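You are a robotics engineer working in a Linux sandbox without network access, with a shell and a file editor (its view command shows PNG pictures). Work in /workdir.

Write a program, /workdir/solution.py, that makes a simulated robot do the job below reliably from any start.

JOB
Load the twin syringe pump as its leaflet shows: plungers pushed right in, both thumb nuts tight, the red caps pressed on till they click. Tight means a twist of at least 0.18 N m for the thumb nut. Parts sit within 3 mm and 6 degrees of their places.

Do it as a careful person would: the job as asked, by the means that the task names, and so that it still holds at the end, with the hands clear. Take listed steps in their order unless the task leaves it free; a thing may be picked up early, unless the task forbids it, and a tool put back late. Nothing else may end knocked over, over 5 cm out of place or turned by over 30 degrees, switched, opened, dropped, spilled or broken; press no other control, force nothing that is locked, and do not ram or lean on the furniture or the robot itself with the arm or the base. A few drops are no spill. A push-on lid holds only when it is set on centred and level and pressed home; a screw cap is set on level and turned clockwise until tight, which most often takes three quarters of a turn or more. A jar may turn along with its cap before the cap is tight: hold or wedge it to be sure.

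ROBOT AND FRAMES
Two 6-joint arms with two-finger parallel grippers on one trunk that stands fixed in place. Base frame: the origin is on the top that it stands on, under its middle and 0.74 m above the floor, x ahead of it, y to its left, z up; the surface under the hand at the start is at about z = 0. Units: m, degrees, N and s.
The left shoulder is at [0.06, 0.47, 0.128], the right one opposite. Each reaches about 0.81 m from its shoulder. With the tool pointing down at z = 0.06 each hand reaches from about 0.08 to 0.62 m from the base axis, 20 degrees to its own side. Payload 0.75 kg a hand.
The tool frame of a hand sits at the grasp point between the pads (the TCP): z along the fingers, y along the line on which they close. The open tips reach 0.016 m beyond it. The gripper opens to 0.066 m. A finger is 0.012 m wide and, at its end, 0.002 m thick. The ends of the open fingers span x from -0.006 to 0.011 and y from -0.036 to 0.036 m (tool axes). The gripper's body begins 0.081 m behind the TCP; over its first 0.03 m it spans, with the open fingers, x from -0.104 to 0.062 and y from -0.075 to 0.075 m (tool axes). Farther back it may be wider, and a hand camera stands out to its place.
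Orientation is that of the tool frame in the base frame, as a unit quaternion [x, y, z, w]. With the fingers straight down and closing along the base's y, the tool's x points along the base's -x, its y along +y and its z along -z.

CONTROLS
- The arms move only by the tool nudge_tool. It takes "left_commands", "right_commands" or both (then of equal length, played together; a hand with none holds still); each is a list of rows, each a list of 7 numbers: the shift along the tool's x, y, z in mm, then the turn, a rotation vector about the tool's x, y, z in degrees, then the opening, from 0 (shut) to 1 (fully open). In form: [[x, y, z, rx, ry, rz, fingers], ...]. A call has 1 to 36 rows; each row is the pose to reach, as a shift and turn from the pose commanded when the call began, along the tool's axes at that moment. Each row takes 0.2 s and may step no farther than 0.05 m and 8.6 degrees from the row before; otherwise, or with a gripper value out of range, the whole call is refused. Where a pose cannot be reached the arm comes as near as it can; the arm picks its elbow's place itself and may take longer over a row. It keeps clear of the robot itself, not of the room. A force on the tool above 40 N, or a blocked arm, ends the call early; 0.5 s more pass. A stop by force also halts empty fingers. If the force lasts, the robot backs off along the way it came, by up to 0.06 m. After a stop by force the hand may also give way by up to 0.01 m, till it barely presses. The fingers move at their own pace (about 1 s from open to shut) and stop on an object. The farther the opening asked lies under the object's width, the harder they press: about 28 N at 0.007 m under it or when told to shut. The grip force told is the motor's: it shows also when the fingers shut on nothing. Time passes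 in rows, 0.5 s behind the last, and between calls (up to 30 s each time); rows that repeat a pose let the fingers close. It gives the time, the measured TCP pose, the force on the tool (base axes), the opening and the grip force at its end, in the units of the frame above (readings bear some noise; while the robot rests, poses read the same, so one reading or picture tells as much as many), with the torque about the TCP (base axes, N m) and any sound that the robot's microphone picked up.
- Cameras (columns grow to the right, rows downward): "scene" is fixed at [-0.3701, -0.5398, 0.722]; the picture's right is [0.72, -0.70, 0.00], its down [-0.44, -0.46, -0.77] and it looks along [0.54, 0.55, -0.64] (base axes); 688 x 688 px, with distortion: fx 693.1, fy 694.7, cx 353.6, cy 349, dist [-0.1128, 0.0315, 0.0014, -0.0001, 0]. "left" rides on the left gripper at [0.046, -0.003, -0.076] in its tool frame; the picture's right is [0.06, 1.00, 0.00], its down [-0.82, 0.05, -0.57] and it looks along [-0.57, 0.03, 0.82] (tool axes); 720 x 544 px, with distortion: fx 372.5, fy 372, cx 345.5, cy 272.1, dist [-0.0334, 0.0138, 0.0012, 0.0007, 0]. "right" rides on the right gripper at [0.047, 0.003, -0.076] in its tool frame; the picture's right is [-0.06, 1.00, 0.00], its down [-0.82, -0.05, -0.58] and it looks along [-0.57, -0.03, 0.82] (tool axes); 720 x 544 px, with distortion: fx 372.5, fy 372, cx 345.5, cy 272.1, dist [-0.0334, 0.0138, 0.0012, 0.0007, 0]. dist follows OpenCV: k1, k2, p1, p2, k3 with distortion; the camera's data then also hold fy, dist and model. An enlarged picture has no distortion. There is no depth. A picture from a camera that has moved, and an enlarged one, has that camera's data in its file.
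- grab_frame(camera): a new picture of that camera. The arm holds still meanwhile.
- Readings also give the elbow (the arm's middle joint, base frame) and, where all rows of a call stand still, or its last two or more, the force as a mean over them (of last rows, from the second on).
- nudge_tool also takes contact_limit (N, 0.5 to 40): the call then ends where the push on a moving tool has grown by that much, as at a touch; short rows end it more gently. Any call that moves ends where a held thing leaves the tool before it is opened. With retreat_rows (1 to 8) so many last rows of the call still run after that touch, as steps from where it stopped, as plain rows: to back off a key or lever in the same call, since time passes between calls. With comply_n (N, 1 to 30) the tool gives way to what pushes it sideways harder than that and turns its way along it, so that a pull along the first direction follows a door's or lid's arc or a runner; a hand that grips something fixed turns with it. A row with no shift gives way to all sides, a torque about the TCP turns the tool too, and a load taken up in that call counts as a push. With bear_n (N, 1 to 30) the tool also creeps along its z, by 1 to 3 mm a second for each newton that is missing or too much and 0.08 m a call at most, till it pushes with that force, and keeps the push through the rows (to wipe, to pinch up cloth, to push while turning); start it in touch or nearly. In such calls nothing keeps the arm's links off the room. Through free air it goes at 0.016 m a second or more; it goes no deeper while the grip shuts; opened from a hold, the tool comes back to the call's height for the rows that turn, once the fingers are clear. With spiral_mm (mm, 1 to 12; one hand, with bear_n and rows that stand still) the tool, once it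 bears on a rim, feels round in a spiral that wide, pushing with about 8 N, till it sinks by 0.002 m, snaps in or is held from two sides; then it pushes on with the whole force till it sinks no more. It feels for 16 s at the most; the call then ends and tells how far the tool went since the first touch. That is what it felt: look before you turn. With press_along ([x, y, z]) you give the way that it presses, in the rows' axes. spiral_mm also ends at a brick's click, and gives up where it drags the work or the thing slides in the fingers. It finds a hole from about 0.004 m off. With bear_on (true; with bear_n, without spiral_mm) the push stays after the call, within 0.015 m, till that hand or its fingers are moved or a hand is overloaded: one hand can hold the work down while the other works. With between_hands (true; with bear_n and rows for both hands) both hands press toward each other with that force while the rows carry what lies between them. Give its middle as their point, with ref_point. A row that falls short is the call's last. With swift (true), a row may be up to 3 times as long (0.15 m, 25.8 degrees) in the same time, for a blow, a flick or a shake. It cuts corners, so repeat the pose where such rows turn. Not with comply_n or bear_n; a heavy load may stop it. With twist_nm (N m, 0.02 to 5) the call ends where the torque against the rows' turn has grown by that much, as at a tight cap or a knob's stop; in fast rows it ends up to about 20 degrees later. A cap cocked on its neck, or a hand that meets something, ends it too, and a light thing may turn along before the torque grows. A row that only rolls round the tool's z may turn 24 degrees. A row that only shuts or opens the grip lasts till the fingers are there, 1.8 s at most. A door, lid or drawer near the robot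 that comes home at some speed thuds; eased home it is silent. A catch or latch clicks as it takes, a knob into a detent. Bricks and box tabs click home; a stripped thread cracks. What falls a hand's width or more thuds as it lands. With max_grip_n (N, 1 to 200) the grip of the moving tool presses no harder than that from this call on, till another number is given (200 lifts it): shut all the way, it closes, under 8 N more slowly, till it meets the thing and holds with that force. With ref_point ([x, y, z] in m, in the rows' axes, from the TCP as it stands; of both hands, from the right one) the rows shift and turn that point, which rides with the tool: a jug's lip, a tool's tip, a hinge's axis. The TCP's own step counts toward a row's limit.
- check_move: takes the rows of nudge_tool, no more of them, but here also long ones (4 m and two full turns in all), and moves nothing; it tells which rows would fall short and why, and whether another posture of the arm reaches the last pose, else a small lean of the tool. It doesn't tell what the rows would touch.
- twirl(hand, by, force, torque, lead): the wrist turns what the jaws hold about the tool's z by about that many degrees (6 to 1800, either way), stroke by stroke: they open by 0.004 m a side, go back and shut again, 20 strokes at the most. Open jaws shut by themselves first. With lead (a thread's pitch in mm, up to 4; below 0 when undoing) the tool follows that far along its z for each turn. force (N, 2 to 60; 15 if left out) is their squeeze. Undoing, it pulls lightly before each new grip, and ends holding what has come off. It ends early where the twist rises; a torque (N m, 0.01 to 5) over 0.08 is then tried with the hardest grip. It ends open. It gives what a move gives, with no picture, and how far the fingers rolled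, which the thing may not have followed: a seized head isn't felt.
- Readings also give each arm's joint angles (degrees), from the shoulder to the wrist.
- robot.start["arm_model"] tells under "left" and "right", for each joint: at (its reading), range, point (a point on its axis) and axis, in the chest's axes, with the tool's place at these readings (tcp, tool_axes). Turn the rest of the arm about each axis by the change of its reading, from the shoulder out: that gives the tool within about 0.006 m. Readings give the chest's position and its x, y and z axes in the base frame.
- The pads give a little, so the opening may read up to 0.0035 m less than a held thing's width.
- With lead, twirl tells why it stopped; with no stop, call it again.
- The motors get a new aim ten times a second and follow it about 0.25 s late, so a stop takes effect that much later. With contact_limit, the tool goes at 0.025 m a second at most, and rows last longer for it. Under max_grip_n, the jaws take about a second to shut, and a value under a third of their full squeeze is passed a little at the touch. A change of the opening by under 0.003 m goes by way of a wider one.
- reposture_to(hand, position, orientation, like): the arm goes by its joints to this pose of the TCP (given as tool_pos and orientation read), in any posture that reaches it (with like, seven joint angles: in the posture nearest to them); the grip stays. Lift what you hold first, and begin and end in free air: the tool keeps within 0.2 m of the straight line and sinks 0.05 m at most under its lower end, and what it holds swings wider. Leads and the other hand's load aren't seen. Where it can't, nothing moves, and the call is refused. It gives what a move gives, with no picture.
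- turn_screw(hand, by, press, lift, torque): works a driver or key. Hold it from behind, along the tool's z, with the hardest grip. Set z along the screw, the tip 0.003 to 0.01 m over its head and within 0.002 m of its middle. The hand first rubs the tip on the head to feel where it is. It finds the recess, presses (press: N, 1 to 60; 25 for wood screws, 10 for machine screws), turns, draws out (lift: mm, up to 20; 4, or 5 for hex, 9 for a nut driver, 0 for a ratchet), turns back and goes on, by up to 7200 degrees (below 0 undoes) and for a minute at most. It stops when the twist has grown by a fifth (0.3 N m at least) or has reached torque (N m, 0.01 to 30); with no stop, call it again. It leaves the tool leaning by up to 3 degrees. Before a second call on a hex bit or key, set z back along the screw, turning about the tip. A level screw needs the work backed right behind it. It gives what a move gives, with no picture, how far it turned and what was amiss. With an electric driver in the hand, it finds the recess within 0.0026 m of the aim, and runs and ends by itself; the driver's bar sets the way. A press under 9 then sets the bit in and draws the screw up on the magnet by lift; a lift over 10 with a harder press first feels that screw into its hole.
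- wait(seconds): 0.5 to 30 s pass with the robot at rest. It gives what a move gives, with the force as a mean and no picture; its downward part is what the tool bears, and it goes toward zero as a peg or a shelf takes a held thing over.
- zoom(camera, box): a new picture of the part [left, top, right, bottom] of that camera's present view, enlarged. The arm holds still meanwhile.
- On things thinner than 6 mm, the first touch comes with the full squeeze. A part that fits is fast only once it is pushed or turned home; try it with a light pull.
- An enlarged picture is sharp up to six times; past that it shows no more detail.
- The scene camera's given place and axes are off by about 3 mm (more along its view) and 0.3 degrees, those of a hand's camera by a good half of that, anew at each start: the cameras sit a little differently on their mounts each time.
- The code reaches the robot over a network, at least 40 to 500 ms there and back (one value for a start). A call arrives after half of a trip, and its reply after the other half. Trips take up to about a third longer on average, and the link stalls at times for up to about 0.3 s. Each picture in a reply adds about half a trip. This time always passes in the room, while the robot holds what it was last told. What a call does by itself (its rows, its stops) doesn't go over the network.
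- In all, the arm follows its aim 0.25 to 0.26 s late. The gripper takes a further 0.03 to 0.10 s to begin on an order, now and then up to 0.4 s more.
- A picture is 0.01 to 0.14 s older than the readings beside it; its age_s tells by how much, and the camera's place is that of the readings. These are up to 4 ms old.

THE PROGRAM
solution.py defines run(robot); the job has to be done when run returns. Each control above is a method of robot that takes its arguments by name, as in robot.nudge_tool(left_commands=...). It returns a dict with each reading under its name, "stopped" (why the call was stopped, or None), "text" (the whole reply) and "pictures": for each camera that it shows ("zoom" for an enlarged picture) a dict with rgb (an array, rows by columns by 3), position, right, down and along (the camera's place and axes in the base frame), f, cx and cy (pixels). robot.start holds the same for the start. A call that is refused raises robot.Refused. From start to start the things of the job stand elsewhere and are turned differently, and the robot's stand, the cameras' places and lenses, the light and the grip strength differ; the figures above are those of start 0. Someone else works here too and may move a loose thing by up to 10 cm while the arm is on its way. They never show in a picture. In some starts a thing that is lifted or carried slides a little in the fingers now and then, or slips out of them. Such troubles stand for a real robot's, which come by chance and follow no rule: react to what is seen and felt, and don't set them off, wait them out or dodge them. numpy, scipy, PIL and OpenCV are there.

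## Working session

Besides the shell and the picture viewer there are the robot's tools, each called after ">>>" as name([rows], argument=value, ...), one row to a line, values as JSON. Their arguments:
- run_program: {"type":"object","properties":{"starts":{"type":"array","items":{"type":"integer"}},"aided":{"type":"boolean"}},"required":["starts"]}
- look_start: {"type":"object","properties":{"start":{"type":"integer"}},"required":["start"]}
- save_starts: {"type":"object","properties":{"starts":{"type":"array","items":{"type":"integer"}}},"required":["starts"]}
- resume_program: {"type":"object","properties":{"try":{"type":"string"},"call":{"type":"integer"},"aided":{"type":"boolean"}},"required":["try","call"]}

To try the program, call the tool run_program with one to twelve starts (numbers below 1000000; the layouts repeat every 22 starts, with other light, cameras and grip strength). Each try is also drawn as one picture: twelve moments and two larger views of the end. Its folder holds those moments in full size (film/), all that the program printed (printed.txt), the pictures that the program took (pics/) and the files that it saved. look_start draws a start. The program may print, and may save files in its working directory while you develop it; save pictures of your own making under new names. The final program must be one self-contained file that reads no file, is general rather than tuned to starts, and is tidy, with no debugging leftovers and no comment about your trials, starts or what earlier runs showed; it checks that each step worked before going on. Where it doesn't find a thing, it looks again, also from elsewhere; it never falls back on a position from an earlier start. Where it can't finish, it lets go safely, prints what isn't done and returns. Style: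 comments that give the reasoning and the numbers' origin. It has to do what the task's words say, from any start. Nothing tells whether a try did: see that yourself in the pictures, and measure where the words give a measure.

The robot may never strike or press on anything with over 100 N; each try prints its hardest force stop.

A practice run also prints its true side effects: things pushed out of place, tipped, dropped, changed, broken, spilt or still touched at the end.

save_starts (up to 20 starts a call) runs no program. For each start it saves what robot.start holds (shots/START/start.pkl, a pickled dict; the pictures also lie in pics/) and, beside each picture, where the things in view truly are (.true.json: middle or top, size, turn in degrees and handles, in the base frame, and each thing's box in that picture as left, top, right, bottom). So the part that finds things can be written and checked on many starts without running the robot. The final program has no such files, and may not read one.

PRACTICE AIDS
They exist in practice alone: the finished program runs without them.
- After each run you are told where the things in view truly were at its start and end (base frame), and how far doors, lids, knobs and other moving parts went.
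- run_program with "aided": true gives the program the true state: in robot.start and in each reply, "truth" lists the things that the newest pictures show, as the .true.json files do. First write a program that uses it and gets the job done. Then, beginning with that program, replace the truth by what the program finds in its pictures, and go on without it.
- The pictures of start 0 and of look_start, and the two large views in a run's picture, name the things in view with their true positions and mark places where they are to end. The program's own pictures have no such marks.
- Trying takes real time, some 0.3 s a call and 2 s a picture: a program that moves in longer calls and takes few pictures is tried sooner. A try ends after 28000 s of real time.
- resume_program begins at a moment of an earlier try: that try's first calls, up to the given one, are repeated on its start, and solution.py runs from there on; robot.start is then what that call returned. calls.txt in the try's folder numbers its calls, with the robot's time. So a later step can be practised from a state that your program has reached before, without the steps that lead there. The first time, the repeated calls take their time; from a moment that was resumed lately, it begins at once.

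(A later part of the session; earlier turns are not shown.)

```bash
cd /workdir; ./build.sh; python dev/unused.py; cat src/30_vision.py src/35_belief.py; grep -n "say\|DEV\|truth\|open(" solution.py
```

```text
undefined []
# ----------------------------------------------------------------------------------------------
# Vision: the models' edges are projected into a picture and pulled onto the edges found there.
# ----------------------------------------------------------------------------------------------

# Brightness and two colour differences. Shading changes brightness most, so colour counts more.
CHANNELS = np.array([[.33, .33, .33], [1.5, -1.5, 0], [-.75, -.75, 1.5]], np.float32)
COLOURS = np.array([CHANNELS @ (rgb or (0, 0, 0)) for rgb in PAINTS.values()])
PLAIN = np.array([rgb is not None for rgb in PAINTS.values()])
PAINT_INDEX = {paint: i for i, paint in enumerate(PAINTS)}


class Picture:
    """An enlarged picture: these have no distortion, so a pinhole camera describes them."""

    def __init__(self, shot):
        self.rgb = np.asarray(shot['rgb'])
        self.f, self.centre = float(shot['f']), np.array([shot['cx'], shot['cy']], float)
        axes = np.array([shot['right'], shot['down'], shot['along']], float).T
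        self.given = frame(Rotation.from_matrix(axes).as_matrix(), shot['position'])
        self.size = np.array(self.rgb.shape[1::-1])
        # Scaled so that the picture's bright parts are about as bright as the paints' table has it.
        exposure = 0.75 / max(np.percentile(self.rgb[::8, ::8], 90), 40)
        self.channels = self.rgb.astype(np.float32) @ CHANNELS.T * np.float32(exposure)
        self.hidden = np.zeros(self.rgb.shape[:2], np.uint8)

    def project(self, points):
        return points[..., :2] / np.maximum(points[..., 2:], 1e-3) * self.f + self.centre

    def rays(self, pixels):
        return np.c_[(pixels - self.centre) / self.f, np.ones(len(pixels))]

    def silhouette(self, solids, pose):
        mask = np.zeros(self.rgb.shape[:2], np.uint8)
        for solid in solids:
            points = apply(pose, solid.corners)
            if points[:, 2].min() > 0.002:
                hull = cv2.convexHull(np.clip(self.project(points), -3e4, 3e4).astype(np.int32))
                cv2.fillConvexPoly(mask, hull, 1)
        return mask

    def hide(self, solids, pose, margin):
        grown = cv2.dilate(self.silhouette(solids, pose), np.ones((2 * margin + 1,) * 2, np.uint8))
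        self.hidden |= grown

    def shows(self, pixels, margin=4):
        inside = np.all((pixels > margin) & (pixels < self.size - 1 - margin), -1)
        u = np.clip(pixels, 0, self.size - 1).astype(int)
        return inside & (self.hidden[u[..., 1], u[..., 0]] == 0)

    def takes_in(self, shape, pose):
        """Whether any of a shape at this pose (camera's frame) may lie in the picture."""
        points = apply(pose, shape.corners)
        pixels = self.project(points[points[:, 2] > 0.01])
        return len(pixels) > 0 and np.all((pixels.max(0) > 0) & (pixels.min(0) < self.size))

    def slopes(self, blur):
        """Steps of the channels along columns and rows, on a grid half the blur (px) wide."""
        cell = blur / 2
        small = cv2.resize(self.channels, None, fx=1 / cell, fy=1 / cell,
                           interpolation=cv2.INTER_AREA)
        small = cv2.GaussianBlur(small, (0, 0), 1.2)
        steps = np.dstack([cv2.Sobel(small, cv2.CV_32F, 1, 0), cv2.Sobel(small, cv2.CV_32F, 0, 1)])
        hidden = cv2.resize(self.hidden, small.shape[1::-1], interpolation=cv2.INTER_NEAREST)
        steps[cv2.dilate(hidden, np.ones((3, 3), np.uint8)) > 0] = 0
        steps[[0, -1]] = steps[:, [0, -1]] = 0
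        return steps / 2, cell


def cast(picture, placed, pixels):
    """Depth, paint and surface normal of what the models put at these pixels."""
    depth = np.full(len(pixels), np.inf)
    paint, normal = np.full(len(pixels), PAINT_INDEX['mat']), np.zeros((len(pixels), 3))
    rays = picture.rays(pixels)
    for solids, pose in placed:
        R, origin = pose[:3, :3], inv(pose)[:3, 3]
        for solid in solids:
            outline = picture.project(apply(pose, solid.corners))
            near = np.flatnonzero(np.all((pixels >= outline.min(0)) & (pixels <= outline.max(0)), 1))
            if len(near):
                reach, face = solid.pierce(origin, rays[near] @ R)
                nearer = reach < depth[near]
                hit = near[nearer]
                depth[hit], paint[hit] = reach[nearer], PAINT_INDEX[solid.paint]
                normal[hit] = solid.normals[face[nearer]] @ R.T
    return depth, paint, normal


def edge_points(picture, solids, pose, gap, reach):
    """Points about gap px apart on a model's outlines and creases, with their directions."""
    eye = inv(pose)[:3, 3]
    ends = []
    for solid in solids:
        facing = (solid.normals @ eye > solid.offsets)[solid.sides].sum(1)
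        ends.append(solid.corners[solid.edges[(facing == 1) | (facing == 2) & solid.sharp]])
    ends = np.concatenate(ends)
    ends = ends[apply(pose, ends)[:, :, 2].min(1) > 0.01]
    a, b = picture.project(apply(pose, ends)).transpose(1, 0, 2)
    length = np.linalg.norm(b - a, axis=1)
    run = np.r_[0, np.cumsum(np.minimum(length, 2000))]
    marks = np.arange(gap / 2, run[-1], gap)
    edge = np.searchsorted(run, marks) - 1
    along = ends[edge, 1] - ends[edge, 0]
    points = ends[edge, 0] + along * ((marks - run[edge]) / np.diff(run)[edge])[:, None]
    pixels = picture.project(apply(pose, points))
    keep = np.all((pixels > -reach) & (pixels < picture.size + reach), 1)
    return points[keep], unit(b - a)[edge[keep]] @ [[0, 1], [-1, 0]]


class Edges:
    """Visible edge points of the chosen models, each with the change of colour expected across."""

    def __init__(self, picture, placed, chosen, gap=7.0, reach=0):
        found = [edge_points(picture, *placed[i], gap, reach) for i in chosen]
        body = np.concatenate([np.full(len(p), i) for i, (p, _) in zip(chosen, found)])
        points, across = (np.concatenate(a) for a in zip(*found))
        seen = np.concatenate([apply(placed[i][1], p) for i, (p, _) in zip(chosen, found)])
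        u = picture.project(seen)
        depth, paint, normal = cast(picture, placed, np.r_[u, u - 2 * across, u + 2 * across])
        _, before, after = paint.reshape(3, -1)
        bend = (normal[len(u):2 * len(u)] * normal[2 * len(u):]).sum(1)
        change = COLOURS[after] - COLOURS[before]
        signed = PLAIN[before] & PLAIN[after] & (np.linalg.norm(change, axis=1) > 0.12)
        keep = (depth[:len(u)] > seen[:, 2] - 0.4 * MM) & ((before != after) | (bend < 0.85))
        if not reach:
            keep &= picture.shows(u)
        self.body, self.points, self.across = body[keep], points[keep], across[keep]
        self.change, self.signed = unit(change[keep]), signed[keep]
        # Creases and shiny steel may show or not, as the light has it: they count less.
        self.weight = np.where(self.signed, 1.0, 0.3)
        # The edges of a face that is seen edge-on make one line in the picture, and share its weight.
        u, offsets = u[keep], self.across @ u[keep].T
        in_line = np.abs(offsets - offsets.diagonal()[:, None]) < 2
        self.weight /= (in_line * np.maximum(1 - cdist(u, u) / gap, 0)).sum(1)
        # A knurl's teeth stand 0.45 mm to either side of its model's outline.
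        knurl, hole = ((before == PAINT_INDEX[p]) | (after == PAINT_INDEX[p]) for p in ('knurled', 'black'))
        self.ripple = ((knurl & ~hole) * 0.45 * MM * picture.f / seen[:, 2])[keep]

    def peaks(self, picture, pixels, reach):
        """The three clearest edges across each point: their offsets (px) and strengths (0 to 1)."""
        steps = np.arange(-reach - 2, reach + 3)
        along = self.across @ [[0, 1], [-1, 0]]
        profile = 0
        for side in (-1.5, 0, 1.5):
            u = (pixels + side * along)[:, None] + steps[:, None] * self.across[:, None]
            profile = profile + cv2.remap(picture.channels, u.astype(np.float32), None,
                                          cv2.INTER_LINEAR, borderMode=cv2.BORDER_REPLICATE) / 3
        step = profile[:, 2:] - profile[:, :-2]
        step = np.where(self.signed[:, None], np.einsum('nkc,nc->nk', step, self.change),
                        np.linalg.norm(step * [1, .5, .5], axis=2))
        a, b, c = step[:, :-2], step[:, 1:-1], step[:, 2:]
        offset = steps[2:-2] + 0.5 * (a - c) / np.minimum(a - 2 * b + c, -1e-9)
        height = np.where((b > a) & (b >= c) & (b > 0), b, 0)
        best = np.argsort(-height, 1)[:, :3]
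        offset, height = (np.take_along_axis(v, best, 1) for v in (offset, height))
        # Grain and texture grow with brightness; a weak peak beside a strong one is its echo.
        faint = 0.012 + 0.055 * profile[:, reach - 1:reach + 6, 0].mean(1, keepdims=True)
        strength = height ** 2 / (height ** 2 + faint ** 2) * np.sqrt(height / (height[:, :1] + 1e-9))
        return np.where(height > 0, offset, 0), strength


class Fit:
    """Corrects the poses of the models in a picture, held by what was known before.

    `things` lists (solids, pose in the camera's frame). The unknowns z are scaled to be standard
    normal beforehand, and moves[i] @ z is the twist that corrects thing i.
    """

    def __init__(self, picture, things, moves):
        self.picture, self.things, self.moves = picture, things, moves
        self.identity = np.eye(moves.shape[2])
        self.z, self.covariance = np.zeros(moves.shape[2]), self.identity
        self.support, self.count = np.zeros(len(things)), np.zeros(len(things))

    def placed(self):
        corrections = from_twist(self.moves @ self.z)
        return [(solids, pose @ T) for (solids, pose), T in zip(self.things, corrections)]

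    def linearise(self, edges):
        """The edge points' pixels, and how these move with the unknowns."""
        seen, moves = np.zeros((len(edges.body), 3)), np.zeros((len(edges.body), 3, len(self.z)))
        for i, (_, pose) in enumerate(self.placed()):
            mine = edges.body == i
            points = edges.points[mine]
            seen[mine] = apply(pose, points)
            moves[mine] = pose[:3, :3] @ (self.moves[i, :3] - skew(points) @ self.moves[i, 3:])
        depth = np.maximum(seen[:, 2], 1e-3)[:, None, None]
        flow = (moves[:, :2] - seen[:, :2, None] / depth * moves[:, 2:]) * self.picture.f / depth
        return self.picture.project(seen), flow

    def pixels(self, edges, pick, tries):
        """Where the picked edge points fall for each of many values of the unknowns."""
        seen = np.zeros((len(tries), len(pick), 3), np.float32)
        for i in np.unique(edges.body[pick]):
            mine = edges.body[pick] == i
            poses = self.things[i][1] @ from_twist(tries @ self.moves[i].T)
            seen[:, mine] = apply(poses, edges.points[pick[mine]])
        return self.picture.project(seen)

    def search(self, chosen, guesses):
        """Values of the unknowns that put the edges on like edges, tried from blurred to sharp."""
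        rng = np.random.default_rng(0)
        edges = Edges(self.picture, self.placed(), chosen, 6.0, reach=80)
        if len(edges.body) < 8:
            return []
        # A small thing gets more than its share of the points.
        share = edges.weight / np.sqrt(np.bincount(edges.body)[edges.body])
        pick = rng.choice(len(share), min(len(share), 260), False, share / share.sum())
        across, signed, weight = edges.across[pick], edges.signed[pick], edges.weight[pick]
        change = np.where(signed[:, None], edges.change[pick], X)
        wanted = np.c_[change * across[:, :1], change * across[:, 1:]].astype(np.float32)
        flow = self.linearise(edges)[1][pick]
        motion = np.einsum('nak,nal->kl', flow, flow) / len(pick)
        blur = float(np.clip(np.sqrt(np.trace(motion)) / 4, 3, 14))
        kept, doubt = self.z[None], self.identity * 1.5
        while True:
            noise = rng.standard_normal((len(kept), 1800 // len(kept), len(self.z)))
            noise[:, 0] = 0
            tries = (kept[:, None] + noise @ np.linalg.cholesky(doubt).T).reshape(-1, len(self.z))
            slopes, cell = self.picture.slopes(blur)
            u = (self.pixels(edges, pick, tries) + 0.5) / cell
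            u = np.clip(u, 0, np.array(slopes.shape[1::-1]) - 1).astype(int)
            step = np.einsum('hnc,nc->hn', slopes[u[..., 1], u[..., 0]], wanted)
            step = np.where(signed, step, np.abs(step))
            score = (step / (np.abs(step) + 0.15)) @ weight / weight.sum() - 0.002 * (tries ** 2).sum(1)
            last = blur <= 3
            tries, kept = tries[np.argsort(-score)[:400]], []
            while len(tries) and len(kept) < (guesses if last else 15):
                kept.append(tries[0])
                away = tries - tries[0]
                tries = tries[((away @ motion) * away).sum(1) > (7 if last else blur) ** 2]
            if last:
                return kept
            kept = np.array(kept)
            doubt = np.linalg.inv(self.identity + motion / (0.55 * blur) ** 2)
            blur = max(blur / 1.6, 3)

    def refine(self, chosen, reaches=(16, 10, 4)):
        """Robust least squares on the distances across the edges; gives the share of them met.

        Parallel edges lie close together on these things, and some mix of them always fits. So
        each round starts from several places and keeps the one that meets the most edges.
        """
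        rng = np.random.default_rng(0)
        self.support, self.count = np.zeros(len(self.things)), np.zeros(len(self.things))
        for reach in reaches:
            edges = Edges(self.picture, self.placed(), chosen)
            if len(edges.body) < 8:
                return 0.0
            pixels, flow = self.linearise(edges)
            slope = np.einsum('nak,na->nk', flow, edges.across)
            offsets, strength = edges.peaks(self.picture, pixels, reach)
            doubt = np.linalg.inv(self.identity + slope.T @ slope / len(slope) / (reach / 5) ** 2)
            steps = rng.standard_normal((16 if reach > 6 else 1, len(self.z)))
            steps = steps @ np.linalg.cholesky(doubt).T
            steps[0] = 0

            def belief(width):
                misses = offsets - (steps @ slope.T)[..., None]
                return strength * np.exp(-0.5 * misses ** 2 / (width ** 2 + edges.ripple[:, None] ** 2))
            for width in np.geomspace(max(reach / 3, 2), 1.0, 7):
                beliefs = belief(width)
                aim = offsets[np.arange(len(offsets)), beliefs.argmax(2)]
                # Neighbouring points share their errors, so each counts as if 1.5 px off.
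                weighted = slope.T * (beliefs.max(2) * edges.weight / (1.5 ** 2 + edges.ripple ** 2))[:, None]
                normal = weighted @ slope + self.identity
                steps = np.linalg.solve(normal, weighted @ aim[..., None] - self.z[:, None])[..., 0]
            met, ends = belief(1.5).max(2) * edges.weight, self.z + steps
            merit = met.sum(1) - 0.3 * (ends ** 2).sum(1)
            best = merit.argmax()
            self.z, self.covariance = ends[best], np.linalg.inv(normal[best])
        self.count = np.bincount(edges.body, edges.weight, len(self.things))
        self.support = np.bincount(edges.body, met[best], len(self.things)) / (self.count + 1e-9)
        return merit[best] / (edges.weight.sum() + 10)

    def net(self, i):
        """The edge points of a thing that are met, less those missed: some are missed for poor light."""
        return self.count[i] * (self.support[i] - 0.7 * (1 - self.support[i]))

    def solve(self, chosen, good=0.72, guesses=4):
        """Refines from where the things were expected, then from a search's guesses till good."""
        def guessed():
            yield self.z
            self.z = np.zeros(len(self.z))
            yield from self.search(chosen, guesses)
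        results = []
        for guess in guessed():
            self.z = guess
            results.append((self.refine(chosen), self.z, self.covariance, self.support, self.count))
            if results[-1][0] > good and self.support[self.count > 10].min(initial=1) > 0.6:
                break
        score, self.z, self.covariance, self.support, self.count = max(results, key=lambda r: r[0])
        return score
# ----------------------------------------------------------------------------------------------
# Belief: one Kalman filter holds the errors of both arms, of the cameras and of every pose.
# The arms truly lie degrees from their readings, so only what a picture shows of two things
# together is exact; the filter's covariance carries that from one picture to the next move.
# ----------------------------------------------------------------------------------------------

class Belief:
    def __init__(self):
        self.covariance, self.members = np.zeros((0, 0)), []

    def enrol(self, member, size):
        self.members.append(member)
        self.covariance = np.pad(self.covariance, (0, size))
        return slice(len(self.covariance) - size, len(self.covariance))

    def reset(self, slot, doubt):
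        self.covariance[slot] = self.covariance[:, slot] = 0
        self.covariance[slot, slot] = doubt

    def gain(self, slopes):
        """How the state follows the standard normal unknowns that span these functions of it."""
        variances, axes = np.linalg.eigh(slopes @ self.covariance @ slopes.T)
        open_ = variances > 1e-10
        return self.covariance @ slopes.T @ axes[:, open_] / np.sqrt(variances[open_])

    def correct(self, change):
        for member in self.members:
            member.correct(change[member.slot])

    def narrow(self, gain, remaining):
        self.covariance -= gain @ (np.eye(len(remaining)) - remaining) @ gain.T

    def observe(self, slope, surprise, noise):
        """Takes in one number that is `surprise` more than the state predicts."""
        shared = self.covariance @ slope
        gain = shared / (slope @ shared + noise ** 2)
        self.correct(gain * surprise)
        self.covariance -= np.outer(gain, shared)


class Body:
    """An uncertain pose, in the base frame or in that of a parent: a hand, or the pump."""

    def __init__(self, belief, name, shape=None):
        self.belief, self.name, self.shape = belief, name, shape
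        self.slot = belief.enrol(self, 6)
        self.local = self.parent = None

    @property
    def found(self):
        return self.local is not None and (self.parent is None or self.parent.found)

    def put(self, pose, doubt, parent=None):
        """Starts anew from this pose in the base frame; the doubt is in its own axes."""
        self.local, self.parent = inv(parent.pose()) @ pose if parent else pose, parent
        self.belief.reset(self.slot, doubt)

    def lose(self):
        self.local = self.parent = None

    def loosen(self, doubt):
        self.belief.covariance[self.slot, self.slot] += doubt

    def pose(self):
        return self.parent.pose() @ self.local if self.parent else self.local

    def middle(self):
        return apply(self.pose(), self.shape.middle)

    def slope(self):
        """The twist of this pose for each unit of the filter's state."""
        slope = np.zeros((6, len(self.belief.covariance)))
        if self.parent:
            slope += adjoint(inv(self.local)) @ self.parent.slope()
        slope[:, self.slot] += np.eye(6)
        return slope

    def correct(self, change):
        if self.local is not None:
            self.local = self.local @ from_twist(change)


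def lying(pose, slide, turn, rock=0.5):
    """The doubt of a pose that may slide (mm) and turn (degrees) on what bears it."""
    own = adjoint(frame(pose[:3, :3].T))
    return own @ spread([slide, slide, rock], [rock, rock, turn]) @ own.T
763:    """A step did not go as meant; the text says what was seen or felt."""
```

>>> run_program(starts=[11,12,13,14,15,16,17,18,19,20,21])

```text
start 11: the program ran to its end; ended at 1114 s after 799 calls; force stops 0; side effects: none; picture: runs/045_start11/film.png
truly, at the start (base frame, m): syringe pump middle [0.18, 0.12, 0.056], turned -90.0 degrees; syringe barrel middle [0.076, -0.111, 0.029], turned -94.0 degrees; plunger middle [0.181, -0.113, 0.029], turned -88.0 degrees; syringe barrel middle [0.126, -0.11, 0.029], turned -92.0 degrees; plunger middle [0.231, -0.113, 0.029], turned -71.0 degrees; clamp bar middle [0.084, -0.299, 0.015], turned 57.0 degrees; pusher yoke middle [0.218, -0.402, 0.023], turned 116.0 degrees; tip cap middle [0.076, -0.222, 0.029], turned 0.0 degrees; thumb nut middle [0.181, -0.222, 0.017], turned 90.0 degrees; tip cap middle [0.121, -0.222, 0.029], turned 0.0 degrees; thumb nut middle [0.303, -0.211, 0.007], turned -135.0 degrees; green collection tube middle [0.399, -0.552, 0.043], turned -90.0 degrees; red collection tube middle [0.355, -0.552, 0.043], turned -90.0 degrees; vacuum gauge middle [0.449, -0.552, 0.03], turned -90.0 degrees; extraction cartridge middle [0.399, -0.6, 0.043], turned -90.0 degrees; blue collection tube middle [0.311, -0.552, 0.043], turned -90.0 degrees
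truly, at the end (base frame, m): syringe pump middle [0.18, 0.12, 0.056], turned -90.0 degrees; syringe barrel middle [0.214, 0.164, 0.082], turned -101.0 degrees; plunger middle [0.146, 0.133, 0.081], turned -91.0 degrees; syringe barrel middle [0.146, 0.164, 0.082], turned -92.0 degrees; plunger middle [0.214, 0.132, 0.081], turned -93.0 degrees; clamp bar middle [0.181, 0.131, 0.096], turned 90.0 degrees; pusher yoke middle [0.18, 0.061, 0.083], turned -90.0 degrees; tip cap middle [0.214, 0.216, 0.082], turned 0.0 degrees; thumb nut middle [0.18, 0.132, 0.107], turned 51.0 degrees; tip cap middle [0.146, 0.217, 0.082], turned -180.0 degrees; thumb nut middle [0.18, 0.054, 0.108], turned -138.0 degrees; blue collection tube middle [0.311, -0.552, 0.043], turned -90.0 degrees; red collection tube middle [0.355, -0.552, 0.043], turned -90.0 degrees; yellow collection tube middle [0.267, -0.552, 0.043], turned -90.0 degrees; extraction cartridge middle [0.313, -0.599, 0.043], turned -90.0 degrees; extraction cartridge middle [0.355, -0.598, 0.043], turned -90.0 degrees

start 12: the program ran to its end; ended at 1190 s after 803 calls; force stops 0; side effects: none; picture: runs/045_start12/film.png
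truly, at the start (base frame, m): syringe pump middle [0.13, 0.07, 0.056], turned -90.0 degrees; syringe barrel middle [0.007, -0.152, 0.029], turned -89.0 degrees; plunger middle [0.112, -0.15, 0.029], turned -63.0 degrees; syringe barrel middle [0.057, -0.15, 0.029], turned -88.0 degrees; plunger middle [0.162, -0.148, 0.029], turned -51.0 degrees; clamp bar middle [0.075, -0.327, 0.015], turned 48.0 degrees; pusher yoke middle [0.206, -0.372, 0.028], turned -46.0 degrees; tip cap middle [0.012, -0.263, 0.029], turned 3.0 degrees; thumb nut middle [0.114, -0.241, 0.017], turned 179.0 degrees; tip cap middle [0.057, -0.261, 0.029], turned 3.0 degrees; thumb nut middle [0.261, -0.239, 0.007], turned 29.0 degrees; vacuum gauge middle [0.399, -0.602, 0.03], turned -90.0 degrees; green collection tube middle [0.349, -0.602, 0.043], turned -90.0 degrees; extraction cartridge middle [0.349, -0.65, 0.043], turned -90.0 degrees; vent plug middle [0.399, -0.651, 0.026], turned -90.0 degrees; extraction cartridge middle [0.305, -0.648, 0.043], turned -90.0 degrees
truly, at the end (base frame, m): syringe pump middle [0.13, 0.07, 0.056], turned -90.0 degrees; syringe barrel middle [0.164, 0.115, 0.082], turned -90.0 degrees; plunger middle [0.096, 0.084, 0.081], turned -90.0 degrees; syringe barrel middle [0.096, 0.115, 0.082], turned -91.0 degrees; plunger middle [0.164, 0.084, 0.081], turned -90.0 degrees; clamp bar middle [0.13, 0.082, 0.096], turned 90.0 degrees; pusher yoke middle [0.13, 0.013, 0.083], turned -90.0 degrees; tip cap middle [0.164, 0.167, 0.082], turned 0.0 degrees; thumb nut middle [0.13, 0.082, 0.107], turned 88.0 degrees; tip cap middle [0.096, 0.168, 0.082], turned 0.0 degrees; thumb nut middle [0.13, 0.004, 0.108], turned 17.0 degrees; red collection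 tube middle [0.305, -0.602, 0.043], turned -90.0 degrees; green collection tube middle [0.349, -0.602, 0.043], turned -90.0 degrees; blue collection tube middle [0.261, -0.602, 0.043], turned -90.0 degrees; vacuum gauge middle [0.399, -0.602, 0.03], turned -90.0 degrees; extraction cartridge middle [0.305, -0.648, 0.043], turned -90.0 degrees

start 13: the program ran to its end; ended at 611 s after 295 calls; force stops 0; side effects: none; picture: runs/045_start13/film.png
truly, at the start (base frame, m): syringe pump middle [0.18, 0.12, 0.056], turned -90.0 degrees; syringe barrel middle [0.08, -0.114, 0.029], turned -95.0 degrees; plunger middle [0.185, -0.117, 0.029], turned -105.0 degrees; syringe barrel middle [0.13, -0.114, 0.029], turned -94.0 degrees; plunger middle [0.235, -0.117, 0.029], turned -83.0 degrees; clamp bar middle [0.075, -0.283, 0.015], turned 119.0 degrees; pusher yoke middle [0.309, -0.329, 0.022], turned 172.0 degrees; tip cap middle [0.08, -0.225, 0.029], turned 0.0 degrees; thumb nut middle [0.163, -0.217, 0.017], turned 35.0 degrees; tip cap middle [0.125, -0.225, 0.029], turned 0.0 degrees; thumb nut middle [0.286, -0.191, 0.007], turned 48.0 degrees; parts board middle [0.16, -0.205, 0.013], turned -90.0 degrees; blue collection tube middle [0.311, -0.552, 0.043], turned -90.0 degrees; yellow collection tube middle [0.267, -0.552, 0.043], turned -90.0 degrees; red collection tube middle [0.355, -0.552, 0.043], turned -90.0 degrees; green collection tube middle [0.399, -0.552, 0.043], turned -90.0 degrees
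truly, at the end (base frame, m): syringe pump middle [0.18, 0.12, 0.056], turned -90.0 degrees; syringe barrel middle [0.214, 0.163, 0.082], turned -180.0 degrees; plunger middle [0.185, -0.117, 0.029], turned -83.0 degrees; syringe barrel middle [0.146, 0.164, 0.082], turned -179.0 degrees; plunger middle [0.235, -0.117, 0.029], turned -77.0 degrees; clamp bar middle [0.34, -0.036, 0.005], turned 179.0 degrees; pusher yoke middle [0.309, -0.329, 0.022], turned 172.0 degrees; tip cap middle [0.08, -0.225, 0.029], turned 0.0 degrees; thumb nut middle [0.163, -0.217, 0.017], turned 35.0 degrees; tip cap middle [0.125, -0.225, 0.029], turned 0.0 degrees; thumb nut middle [0.286, -0.191, 0.007], turned 48.0 degrees; blue collection tube middle [0.311, -0.552, 0.043], turned -90.0 degrees; red collection tube middle [0.355, -0.552, 0.043], turned -90.0 degrees; extraction cartridge middle [0.313, -0.599, 0.043], turned -90.0 degrees; yellow collection tube middle [0.267, -0.552, 0.043], turned -90.0 degrees; extraction cartridge middle [0.355, -0.598, 0.043], turned -90.0 degrees
trying again: the picture does not show the clamp bar as expected
trying again: no hand can take the clamp bar as it lies
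trying again: no hand can take the clamp bar as it lies
trying again: no hand can take the clamp bar as it lies
trying again: no hand can take the clamp bar as it lies
trying again: no hand can take the clamp bar as it lies
trying again: no hand can take the clamp bar as it lies
trying again: no hand can take the clamp bar as it lies
trying again: no hand can take the clamp bar as it lies
trying again: no hand can take the clamp bar as it lies
trying again: no hand can take the clamp bar as it lies
trying again: no hand can take the clamp bar as it lies
giving up: no hand can take the clamp bar as it lies
not done: clamp bar
not done: thumb nut
not done: plunger
not done: plunger
not done: yoke
not done: thumb nut
not done: cap
not done: cap

start 14: the program ran to its end; ended at 1529 s after 890 calls; force stops 0; side effects: none; picture: runs/045_start14/film.png
truly, at the start (base frame, m): syringe pump middle [0.18, 0.12, 0.056], turned -90.0 degrees; syringe barrel middle [0.09, -0.133, 0.029], turned -95.0 degrees; plunger middle [0.195, -0.138, 0.029], turned -85.0 degrees; syringe barrel middle [0.14, -0.134, 0.029], turned -94.0 degrees; plunger middle [0.245, -0.139, 0.029], turned -67.0 degrees; clamp bar middle [-0.01, -0.258, 0.005], turned -55.0 degrees; pusher yoke middle [0.223, -0.419, 0.024], turned -41.0 degrees; tip cap middle [0.088, -0.244, 0.029], turned -1.0 degrees; thumb nut middle [0.173, -0.282, 0.017], turned -109.0 degrees; tip cap middle [0.133, -0.245, 0.029], turned -1.0 degrees; thumb nut middle [0.289, -0.283, 0.012], turned -91.0 degrees; green collection tube middle [0.399, -0.552, 0.043], turned -90.0 degrees; red collection tube middle [0.355, -0.552, 0.043], turned -90.0 degrees; vacuum gauge middle [0.449,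 -0.552, 0.03], turned -90.0 degrees; extraction cartridge middle [0.399, -0.6, 0.043], turned -90.0 degrees; blue collection tube middle [0.311, -0.552, 0.043], turned -90.0 degrees
truly, at the end (base frame, m): syringe pump middle [0.18, 0.119, 0.056], turned -90.0 degrees; syringe barrel middle [0.214, 0.163, 0.082], turned -107.0 degrees; plunger middle [0.146, 0.132, 0.081], turned -91.0 degrees; syringe barrel middle [0.146, 0.163, 0.082], turned -92.0 degrees; plunger middle [0.214, 0.132, 0.081], turned -95.0 degrees; clamp bar middle [0.181, 0.132, 0.096], turned 90.0 degrees; pusher yoke middle [0.18, 0.061, 0.083], turned -90.0 degrees; tip cap middle [0.214, 0.216, 0.082], turned -177.0 degrees; thumb nut middle [0.18, 0.131, 0.107], turned -143.0 degrees; tip cap middle [0.146, 0.216, 0.082], turned 0.0 degrees; thumb nut middle [0.18, 0.053, 0.108], turned 45.0 degrees; blue collection tube middle [0.311, -0.552, 0.043], turned -90.0 degrees; red collection tube middle [0.355, -0.552, 0.043], turned -90.0 degrees; extraction cartridge middle [0.313, -0.599, 0.043], turned -90.0 degrees; extraction cartridge middle [0.355, -0.598, 0.043], turned -90.0 degrees; yellow collection tube middle [0.267, -0.552, 0.043], turned -90.0 degrees
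trying again: the picture does not show the thumb nut as expected

start 15: the program ran to its end; ended at 1203 s after 847 calls; force stops 0; side effects: none; picture: runs/045_start15/film.png
truly, at the start (base frame, m): syringe pump middle [0.18, 0.22, 0.056], turned -90.0 degrees; syringe barrel middle [0.091, -0.006, 0.029], turned -93.0 degrees; plunger middle [0.196, -0.008, 0.029], turned -76.0 degrees; syringe barrel middle [0.141, -0.005, 0.029], turned -92.0 degrees; plunger middle [0.246, -0.008, 0.029], turned -57.0 degrees; clamp bar middle [-0.004, -0.152, 0.005], turned -30.0 degrees; pusher yoke middle [0.336, -0.159, 0.023], turned -108.0 degrees; tip cap middle [0.091, -0.117, 0.029], turned 0.0 degrees; thumb nut middle [0.17, -0.21, 0.017], turned 7.0 degrees; tip cap middle [0.136, -0.117, 0.029], turned 0.0 degrees; thumb nut middle [0.246, -0.117, 0.017], turned 90.0 degrees; syringe pump leaflet middle [0.457, 0.244, 0.133], turned -92.0 degrees; parts board middle [0.171, -0.097, 0.013], turned -90.0 degrees; blue collection tube middle [0.311, -0.452, 0.043], turned -90.0 degrees; red collection tube middle [0.355, -0.452, 0.043], turned -90.0 degrees; yellow collection tube middle [0.267, -0.452, 0.043], turned -90.0 degrees
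truly, at the end (base frame, m): syringe pump middle [0.178, 0.224, 0.056], turned -91.0 degrees; syringe barrel middle [0.213, 0.267, 0.082], turned 179.0 degrees; plunger middle [0.145, 0.237, 0.081], turned -179.0 degrees; syringe barrel middle [0.145, 0.269, 0.082], turned -95.0 degrees; plunger middle [0.213, 0.236, 0.081], turned -2.0 degrees; clamp bar middle [0.179, 0.236, 0.096], turned 89.0 degrees; pusher yoke middle [0.177, 0.166, 0.083], turned -91.0 degrees; tip cap middle [0.214, 0.32, 0.082], turned -1.0 degrees; thumb nut middle [0.177, 0.158, 0.108], turned -40.0 degrees; tip cap middle [0.146, 0.321, 0.082], turned -1.0 degrees; thumb nut middle [0.178, 0.236, 0.107], turned 74.0 degrees; extraction cartridge middle [0.313, -0.499, 0.043], turned -90.0 degrees; extraction cartridge middle [0.355, -0.498, 0.043], turned -90.0 degrees; extraction cartridge middle [0.269, -0.499, 0.043], turned -90.0 degrees; extraction cartridge middle [0.399, -0.5, 0.043], turned -90.0 degrees; blue collection tube middle [0.311, -0.452, 0.043], turned -90.0 degrees
trying again: the left arm was stopped on its way: out of reach, approached as far as the arm can: row 3 (row 3: the arm would meet the robot's body; short by 0.009 m and 0.0 degrees)
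trying again: the right arm was stopped on its way: out of reach, approached as far as the arm can: row 2 (row 2: the arm would meet the robot's body; short by 0.003 m and 0.0 degrees)

start 16: the program ran to its end; ended at 1177 s after 873 calls; force stops 2, the hardest at 40 N; side effects: none; picture: runs/045_start16/film.png
truly, at the start (base frame, m): syringe pump middle [0.18, 0.12, 0.056], turned -90.0 degrees; syringe barrel middle [0.087, -0.103, 0.029], turned -96.0 degrees; plunger middle [0.192, -0.107, 0.029], turned -121.0 degrees; syringe barrel middle [0.137, -0.104, 0.029], turned -94.0 degrees; plunger middle [0.242, -0.107, 0.029], turned -100.0 degrees; clamp bar middle [0.25, -0.453, 0.005], turned 19.0 degrees; pusher yoke middle [0.006, -0.239, 0.023], turned 65.0 degrees; tip cap middle [0.086, -0.215, 0.029], turned 0.0 degrees; thumb nut middle [0.165, -0.27, 0.017], turned -93.0 degrees; tip cap middle [0.131, -0.215, 0.029], turned 0.0 degrees; thumb nut middle [0.315, -0.285, 0.007], turned 149.0 degrees; parts board middle [0.167, -0.195, 0.013], turned -90.0 degrees; yellow collection tube middle [0.267, -0.552, 0.043], turned -90.0 degrees; blue collection tube middle [0.311, -0.552, 0.043], turned -90.0 degrees; red collection tube middle [0.355, -0.552, 0.043], turned -90.0 degrees; green collection tube middle [0.399, -0.552, 0.043], turned -90.0 degrees
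truly, at the end (base frame, m): syringe pump middle [0.18, 0.12, 0.056], turned -90.0 degrees; syringe barrel middle [0.214, 0.165, 0.082], turned -97.0 degrees; plunger middle [0.146, 0.133, 0.081], turned -93.0 degrees; syringe barrel middle [0.146, 0.164, 0.082], turned -100.0 degrees; plunger middle [0.214, 0.134, 0.081], turned -92.0 degrees; clamp bar middle [0.18, 0.133, 0.096], turned -90.0 degrees; pusher yoke middle [0.18, 0.062, 0.083], turned -90.0 degrees; tip cap middle [0.214, 0.218, 0.082], turned 0.0 degrees; thumb nut middle [0.18, 0.132, 0.107], turned 115.0 degrees; tip cap middle [0.146, 0.217, 0.082], turned -1.0 degrees; thumb nut middle [0.18, 0.054, 0.108], turned 166.0 degrees; blue collection tube middle [0.311, -0.552, 0.043], turned -90.0 degrees; red collection tube middle [0.355, -0.552, 0.043], turned -90.0 degrees; yellow collection tube middle [0.267, -0.552, 0.043], turned -90.0 degrees; extraction cartridge middle [0.313, -0.599, 0.043], turned -90.0 degrees; extraction cartridge middle [0.355, -0.598, 0.043], turned -90.0 degrees

start 17: the program ran to its end; ended at 604 s after 258 calls; force stops 0; side effects: none; picture: runs/045_start17/film.png
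truly, at the start (base frame, m): syringe pump middle [0.18, 0.12, 0.056], turned -90.0 degrees; syringe barrel middle [0.08, -0.114, 0.029], turned -94.0 degrees; plunger middle [0.185, -0.116, 0.029], turned -93.0 degrees; syringe barrel middle [0.13, -0.113, 0.029], turned -93.0 degrees; plunger middle [0.235, -0.116, 0.029], turned -76.0 degrees; clamp bar middle [0.052, -0.327, 0.015], turned -93.0 degrees; pusher yoke middle [0.208, -0.381, 0.025], turned 15.0 degrees; tip cap middle [0.08, -0.225, 0.029], turned 0.0 degrees; thumb nut middle [0.181, -0.234, 0.017], turned 20.0 degrees; tip cap middle [0.125, -0.225, 0.029], turned 0.0 degrees; thumb nut middle [0.297, -0.284, 0.007], turned 176.0 degrees; blue collection tube middle [0.311, -0.552, 0.043], turned -90.0 degrees; red collection tube middle [0.355, -0.552, 0.043], turned -90.0 degrees; yellow collection tube middle [0.267, -0.552, 0.043], turned -90.0 degrees; extraction cartridge middle [0.313, -0.599, 0.043], turned -90.0 degrees; extraction cartridge middle [0.355, -0.598, 0.043], turned -90.0 degrees
truly, at the end (base frame, m): syringe pump middle [0.18, 0.12, 0.056], turned -90.0 degrees; syringe barrel middle [0.214, 0.164, 0.082], turned -2.0 degrees; plunger middle [0.185, -0.116, 0.029], turned -84.0 degrees; syringe barrel middle [0.146, 0.164, 0.082], turned -179.0 degrees; plunger middle [0.235, -0.116, 0.029], turned -76.0 degrees; clamp bar middle [0.052, -0.327, 0.015], turned -93.0 degrees; pusher yoke middle [0.208, -0.381, 0.025], turned 15.0 degrees; tip cap middle [0.08, -0.225, 0.029], turned 0.0 degrees; thumb nut middle [0.181, -0.234, 0.017], turned 20.0 degrees; tip cap middle [0.125, -0.225, 0.029], turned 0.0 degrees; thumb nut middle [0.297, -0.284, 0.007], turned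 176.0 degrees; blue collection tube middle [0.311, -0.552, 0.043], turned -90.0 degrees; red collection tube middle [0.355, -0.552, 0.043], turned -90.0 degrees; yellow collection tube middle [0.267, -0.552, 0.043], turned -90.0 degrees; extraction cartridge middle [0.313, -0.599, 0.043], turned -90.0 degrees; extraction cartridge middle [0.355, -0.598, 0.043], turned -90.0 degrees
trying again: no hand can take the clamp bar as it lies
trying again: no hand can take the clamp bar as it lies
trying again: no hand can take the clamp bar as it lies
trying again: no hand can take the clamp bar as it lies
trying again: no hand can take the clamp bar as it lies
trying again: no hand can take the clamp bar as it lies
trying again: no hand can take the clamp bar as it lies
trying again: no hand can take the clamp bar as it lies
trying again: no hand can take the clamp bar as it lies
trying again: no hand can take the clamp bar as it lies
trying again: no hand can take the clamp bar as it lies
trying again: no hand can take the clamp bar as it lies
giving up: no hand can take the clamp bar as it lies
not done: clamp bar
not done: thumb nut
not done: plunger
not done: plunger
not done: yoke
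not done: thumb nut
not done: cap
not done: cap

start 18: the program ran to its end; ended at 1140 s after 825 calls; force stops 0; side effects: none; picture: runs/045_start18/film.png
truly, at the start (base frame, m): syringe pump middle [0.18, 0.12, 0.056], turned -90.0 degrees; syringe barrel middle [0.083, -0.114, 0.029], turned -90.0 degrees; plunger middle [0.188, -0.11, 0.029], turned -78.0 degrees; syringe barrel middle [0.132, -0.111, 0.029], turned -89.0 degrees; plunger middle [0.237, -0.107, 0.029], turned -64.0 degrees; clamp bar middle [0.282, -0.427, 0.005], turned -65.0 degrees; pusher yoke middle [0.235, -0.286, 0.027], turned 43.0 degrees; tip cap middle [0.09, -0.226, 0.029], turned 4.0 degrees; thumb nut middle [0.174, -0.206, 0.017], turned 153.0 degrees; tip cap middle [0.135, -0.222, 0.029], turned 4.0 degrees; thumb nut middle [0.327, -0.232, 0.007], turned 46.0 degrees; syringe pump leaflet middle [0.468, 0.108, 0.133], turned -97.0 degrees; parts board middle [0.169, -0.2, 0.013], turned -86.0 degrees; yellow collection tube middle [0.267, -0.552, 0.043], turned -90.0 degrees; blue collection tube middle [0.311, -0.552, 0.043], turned -90.0 degrees; red collection tube middle [0.355, -0.552, 0.043], turned -90.0 degrees
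truly, at the end (base frame, m): syringe pump middle [0.18, 0.121, 0.056], turned -90.0 degrees; syringe barrel middle [0.213, 0.165, 0.082], turned -106.0 degrees; plunger middle [0.146, 0.134, 0.081], turned -91.0 degrees; syringe barrel middle [0.145, 0.166, 0.082], turned -92.0 degrees; plunger middle [0.214, 0.133, 0.081], turned -94.0 degrees; clamp bar middle [0.18, 0.133, 0.096], turned 90.0 degrees; pusher yoke middle [0.18, 0.063, 0.083], turned -90.0 degrees; tip cap middle [0.213, 0.218, 0.082], turned -1.0 degrees; thumb nut middle [0.18, 0.133, 0.107], turned -79.0 degrees; tip cap middle [0.145, 0.218, 0.082], turned -180.0 degrees; thumb nut middle [0.18, 0.055, 0.108], turned 56.0 degrees; blue collection tube middle [0.311, -0.552, 0.043], turned -90.0 degrees; red collection tube middle [0.355, -0.552, 0.043], turned -90.0 degrees; yellow collection tube middle [0.267, -0.552, 0.043], turned -90.0 degrees; extraction cartridge middle [0.313, -0.599, 0.043], turned -90.0 degrees; extraction cartridge middle [0.355, -0.598, 0.043], turned -90.0 degrees

start 19: the program ran to its end; ended at 1165 s after 831 calls; force stops 0; side effects: none; picture: runs/045_start19/film.png
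truly, at the start (base frame, m): syringe pump middle [0.18, 0.12, 0.056], turned -90.0 degrees; syringe barrel middle [0.08, -0.114, 0.029], turned -95.0 degrees; plunger middle [0.185, -0.116, 0.029], turned -96.0 degrees; syringe barrel middle [0.13, -0.113, 0.029], turned -94.0 degrees; plunger middle [0.235, -0.116, 0.029], turned -80.0 degrees; clamp bar middle [0.352, -0.382, 0.005], turned -171.0 degrees; pusher yoke middle [0.006, -0.288, 0.017], turned 177.0 degrees; tip cap middle [0.08, -0.225, 0.029], turned 0.0 degrees; thumb nut middle [0.185, -0.225, 0.017], turned 90.0 degrees; tip cap middle [0.125, -0.225, 0.029], turned 0.0 degrees; thumb nut middle [0.297, -0.275, 0.007], turned 40.0 degrees; yellow collection tube middle [0.267, -0.552, 0.043], turned -90.0 degrees; blue collection tube middle [0.311, -0.552, 0.043], turned -90.0 degrees; extraction cartridge middle [0.269, -0.599, 0.043], turned -90.0 degrees; extraction cartridge middle [0.313, -0.599, 0.043], turned -90.0 degrees; extraction cartridge middle [0.355, -0.598, 0.043], turned -90.0 degrees
truly, at the end (base frame, m): syringe pump middle [0.18, 0.12, 0.056], turned -90.0 degrees; syringe barrel middle [0.214, 0.164, 0.082], turned -100.0 degrees; plunger middle [0.146, 0.132, 0.081], turned -92.0 degrees; syringe barrel middle [0.146, 0.164, 0.082], turned -97.0 degrees; plunger middle [0.214, 0.133, 0.081], turned -93.0 degrees; clamp bar middle [0.179, 0.132, 0.096], turned -90.0 degrees; pusher yoke middle [0.179, 0.061, 0.083], turned -90.0 degrees; tip cap middle [0.214, 0.217, 0.082], turned 0.0 degrees; thumb nut middle [0.18, 0.132, 0.107], turned -6.0 degrees; tip cap middle [0.146, 0.217, 0.082], turned 0.0 degrees; thumb nut middle [0.18, 0.054, 0.108], turned 63.0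 degrees; blue collection tube middle [0.311, -0.552, 0.043], turned -90.0 degrees; red collection tube middle [0.355, -0.552, 0.043], turned -90.0 degrees; yellow collection tube middle [0.267, -0.552, 0.043], turned -90.0 degrees; extraction cartridge middle [0.313, -0.599, 0.043], turned -90.0 degrees; extraction cartridge middle [0.355, -0.598, 0.043], turned -90.0 degrees

start 20: the program ran to its end; ended at 1162 s after 754 calls; force stops 0; side effects: none; picture: runs/045_start20/film.png
truly, at the start (base frame, m): syringe pump middle [0.18, 0.22, 0.056], turned -90.0 degrees; syringe barrel middle [0.105, -0.01, 0.029], turned -95.0 degrees; plunger middle [0.21, -0.016, 0.029], turned -90.0 degrees; syringe barrel middle [0.155, -0.011, 0.029], turned -94.0 degrees; plunger middle [0.26, -0.017, 0.029], turned -70.0 degrees; clamp bar middle [0.322, -0.177, 0.011], turned -78.0 degrees; pusher yoke middle [0.207, -0.315, 0.022], turned -148.0 degrees; tip cap middle [0.102, -0.121, 0.029], turned -2.0 degrees; thumb nut middle [0.206, -0.124, 0.017], turned 88.0 degrees; tip cap middle [0.146, -0.123, 0.029], turned -2.0 degrees; thumb nut middle [0.306, -0.23, 0.007], turned -132.0 degrees; syringe pump leaflet middle [0.446, 0.182, 0.133], turned -83.0 degrees; green collection tube middle [0.399, -0.452, 0.043], turned -90.0 degrees; red collection tube middle [0.355, -0.452, 0.043], turned -90.0 degrees; vacuum gauge middle [0.449, -0.452, 0.03], turned -90.0 degrees; blue collection tube middle [0.311, -0.452, 0.043], turned -90.0 degrees
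truly, at the end (base frame, m): syringe pump middle [0.178, 0.224, 0.056], turned -91.0 degrees; syringe barrel middle [0.213, 0.268, 0.082], turned -105.0 degrees; plunger middle [0.144, 0.237, 0.081], turned -91.0 degrees; syringe barrel middle [0.145, 0.269, 0.082], turned -92.0 degrees; plunger middle [0.212, 0.236, 0.081], turned -95.0 degrees; clamp bar middle [0.179, 0.236, 0.096], turned 90.0 degrees; pusher yoke middle [0.176, 0.166, 0.083], turned -91.0 degrees; tip cap middle [0.213, 0.32, 0.082], turned -1.0 degrees; thumb nut middle [0.178, 0.236, 0.107], turned 43.0 degrees; tip cap middle [0.145, 0.322, 0.082], turned -1.0 degrees; thumb nut middle [0.177, 0.158, 0.108], turned -78.0 degrees; extraction cartridge middle [0.313, -0.499, 0.043], turned -90.0 degrees; extraction cartridge middle [0.355, -0.498, 0.043], turned -90.0 degrees; extraction cartridge middle [0.269, -0.499, 0.043], turned -90.0 degrees; blue collection tube middle [0.311, -0.452, 0.043], turned -90.0 degrees; extraction cartridge middle [0.399, -0.5, 0.043], turned -90.0 degrees

start 21: the program ran to its end; ended at 1433 s after 966 calls; force stops 0; side effects: none; picture: runs/045_start21/film.png
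truly, at the start (base frame, m): syringe pump middle [0.18, 0.12, 0.056], turned -90.0 degrees; syringe barrel middle [0.08, -0.114, 0.029], turned -93.0 degrees; plunger middle [0.185, -0.117, 0.029], turned -72.0 degrees; syringe barrel middle [0.13, -0.114, 0.029], turned -92.0 degrees; plunger middle [0.235, -0.117, 0.029], turned -61.0 degrees; clamp bar middle [-0.009, -0.276, 0.005], turned 71.0 degrees; pusher yoke middle [0.268, -0.289, 0.027], turned -95.0 degrees; tip cap middle [0.08, -0.225, 0.029], turned 0.0 degrees; thumb nut middle [0.162, -0.272, 0.017], turned -25.0 degrees; tip cap middle [0.125, -0.225, 0.029], turned 0.0 degrees; thumb nut middle [0.313, -0.228, 0.007], turned 43.0 degrees; yellow collection tube middle [0.267, -0.552, 0.043], turned -90.0 degrees; blue collection tube middle [0.311, -0.552, 0.043], turned -90.0 degrees; red collection tube middle [0.355, -0.552, 0.043], turned -90.0 degrees; extraction cartridge middle [0.269, -0.599, 0.043], turned -90.0 degrees; extraction cartridge middle [0.313, -0.599, 0.043], turned -90.0 degrees
truly, at the end (base frame, m): syringe pump middle [0.18, 0.117, 0.056], turned -90.0 degrees; syringe barrel middle [0.213, 0.161, 0.082], turned -105.0 degrees; plunger middle [0.146, 0.129, 0.081], turned -179.0 degrees; syringe barrel middle [0.145, 0.16, 0.082], turned -91.0 degrees; plunger middle [0.214, 0.13, 0.081], turned -94.0 degrees; clamp bar middle [0.18, 0.128, 0.096], turned 91.0 degrees; pusher yoke middle [0.18, 0.058, 0.083], turned -90.0 degrees; tip cap middle [0.145, 0.213, 0.082], turned 0.0 degrees; thumb nut middle [0.18, 0.051, 0.108], turned -33.0 degrees; tip cap middle [0.213, 0.213, 0.082], turned 0.0 degrees; thumb nut middle [0.18, 0.129, 0.107], turned -22.0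 degrees; blue collection tube middle [0.311, -0.552, 0.043], turned -90.0 degrees; red collection tube middle [0.355, -0.552, 0.043], turned -90.0 degrees; yellow collection tube middle [0.267, -0.552, 0.043], turned -90.0 degrees; extraction cartridge middle [0.313, -0.599, 0.043], turned -90.0 degrees; extraction cartridge middle [0.355, -0.598, 0.043], turned -90.0 degrees
trying again: the cap does not go into its place
trying again: the picture does not show the cap as expected
```

```bash
cd /workdir; cp solution.py /tmp/solution_045.py; ls runs/045_start13/film runs/045_start17/film; ls runs/045_start13/pics | wc -l;  ls runs/045_start13/pics | tail -5; head -5 runs/045_start13/calls.txt
```

```text
runs/045_start13/film:
00_0s.png
01_23s.png
02_59s.png
03_81s.png
04_106s.png
05_133s.png
06_191s.png
07_241s.png
08_307s.png
09_382s.png
10_533s.png
11_611s.png

runs/045_start17/film:
00_0s.png
01_26s.png
02_53s.png
03_75s.png
04_100s.png
05_125s.png
06_174s.png
07_232s.png
08_301s.png
09_382s.png
10_483s.png
11_604s.png
178
334_zoom.png
337_zoom.json
337_zoom.png
342_zoom.json
342_zoom.png
1 1.1 s nudge_tool
2 3.5 s nudge_tool
3 4.6 s nudge_tool
4 6.3 s nudge_tool
5 8.4 s nudge_tool
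```

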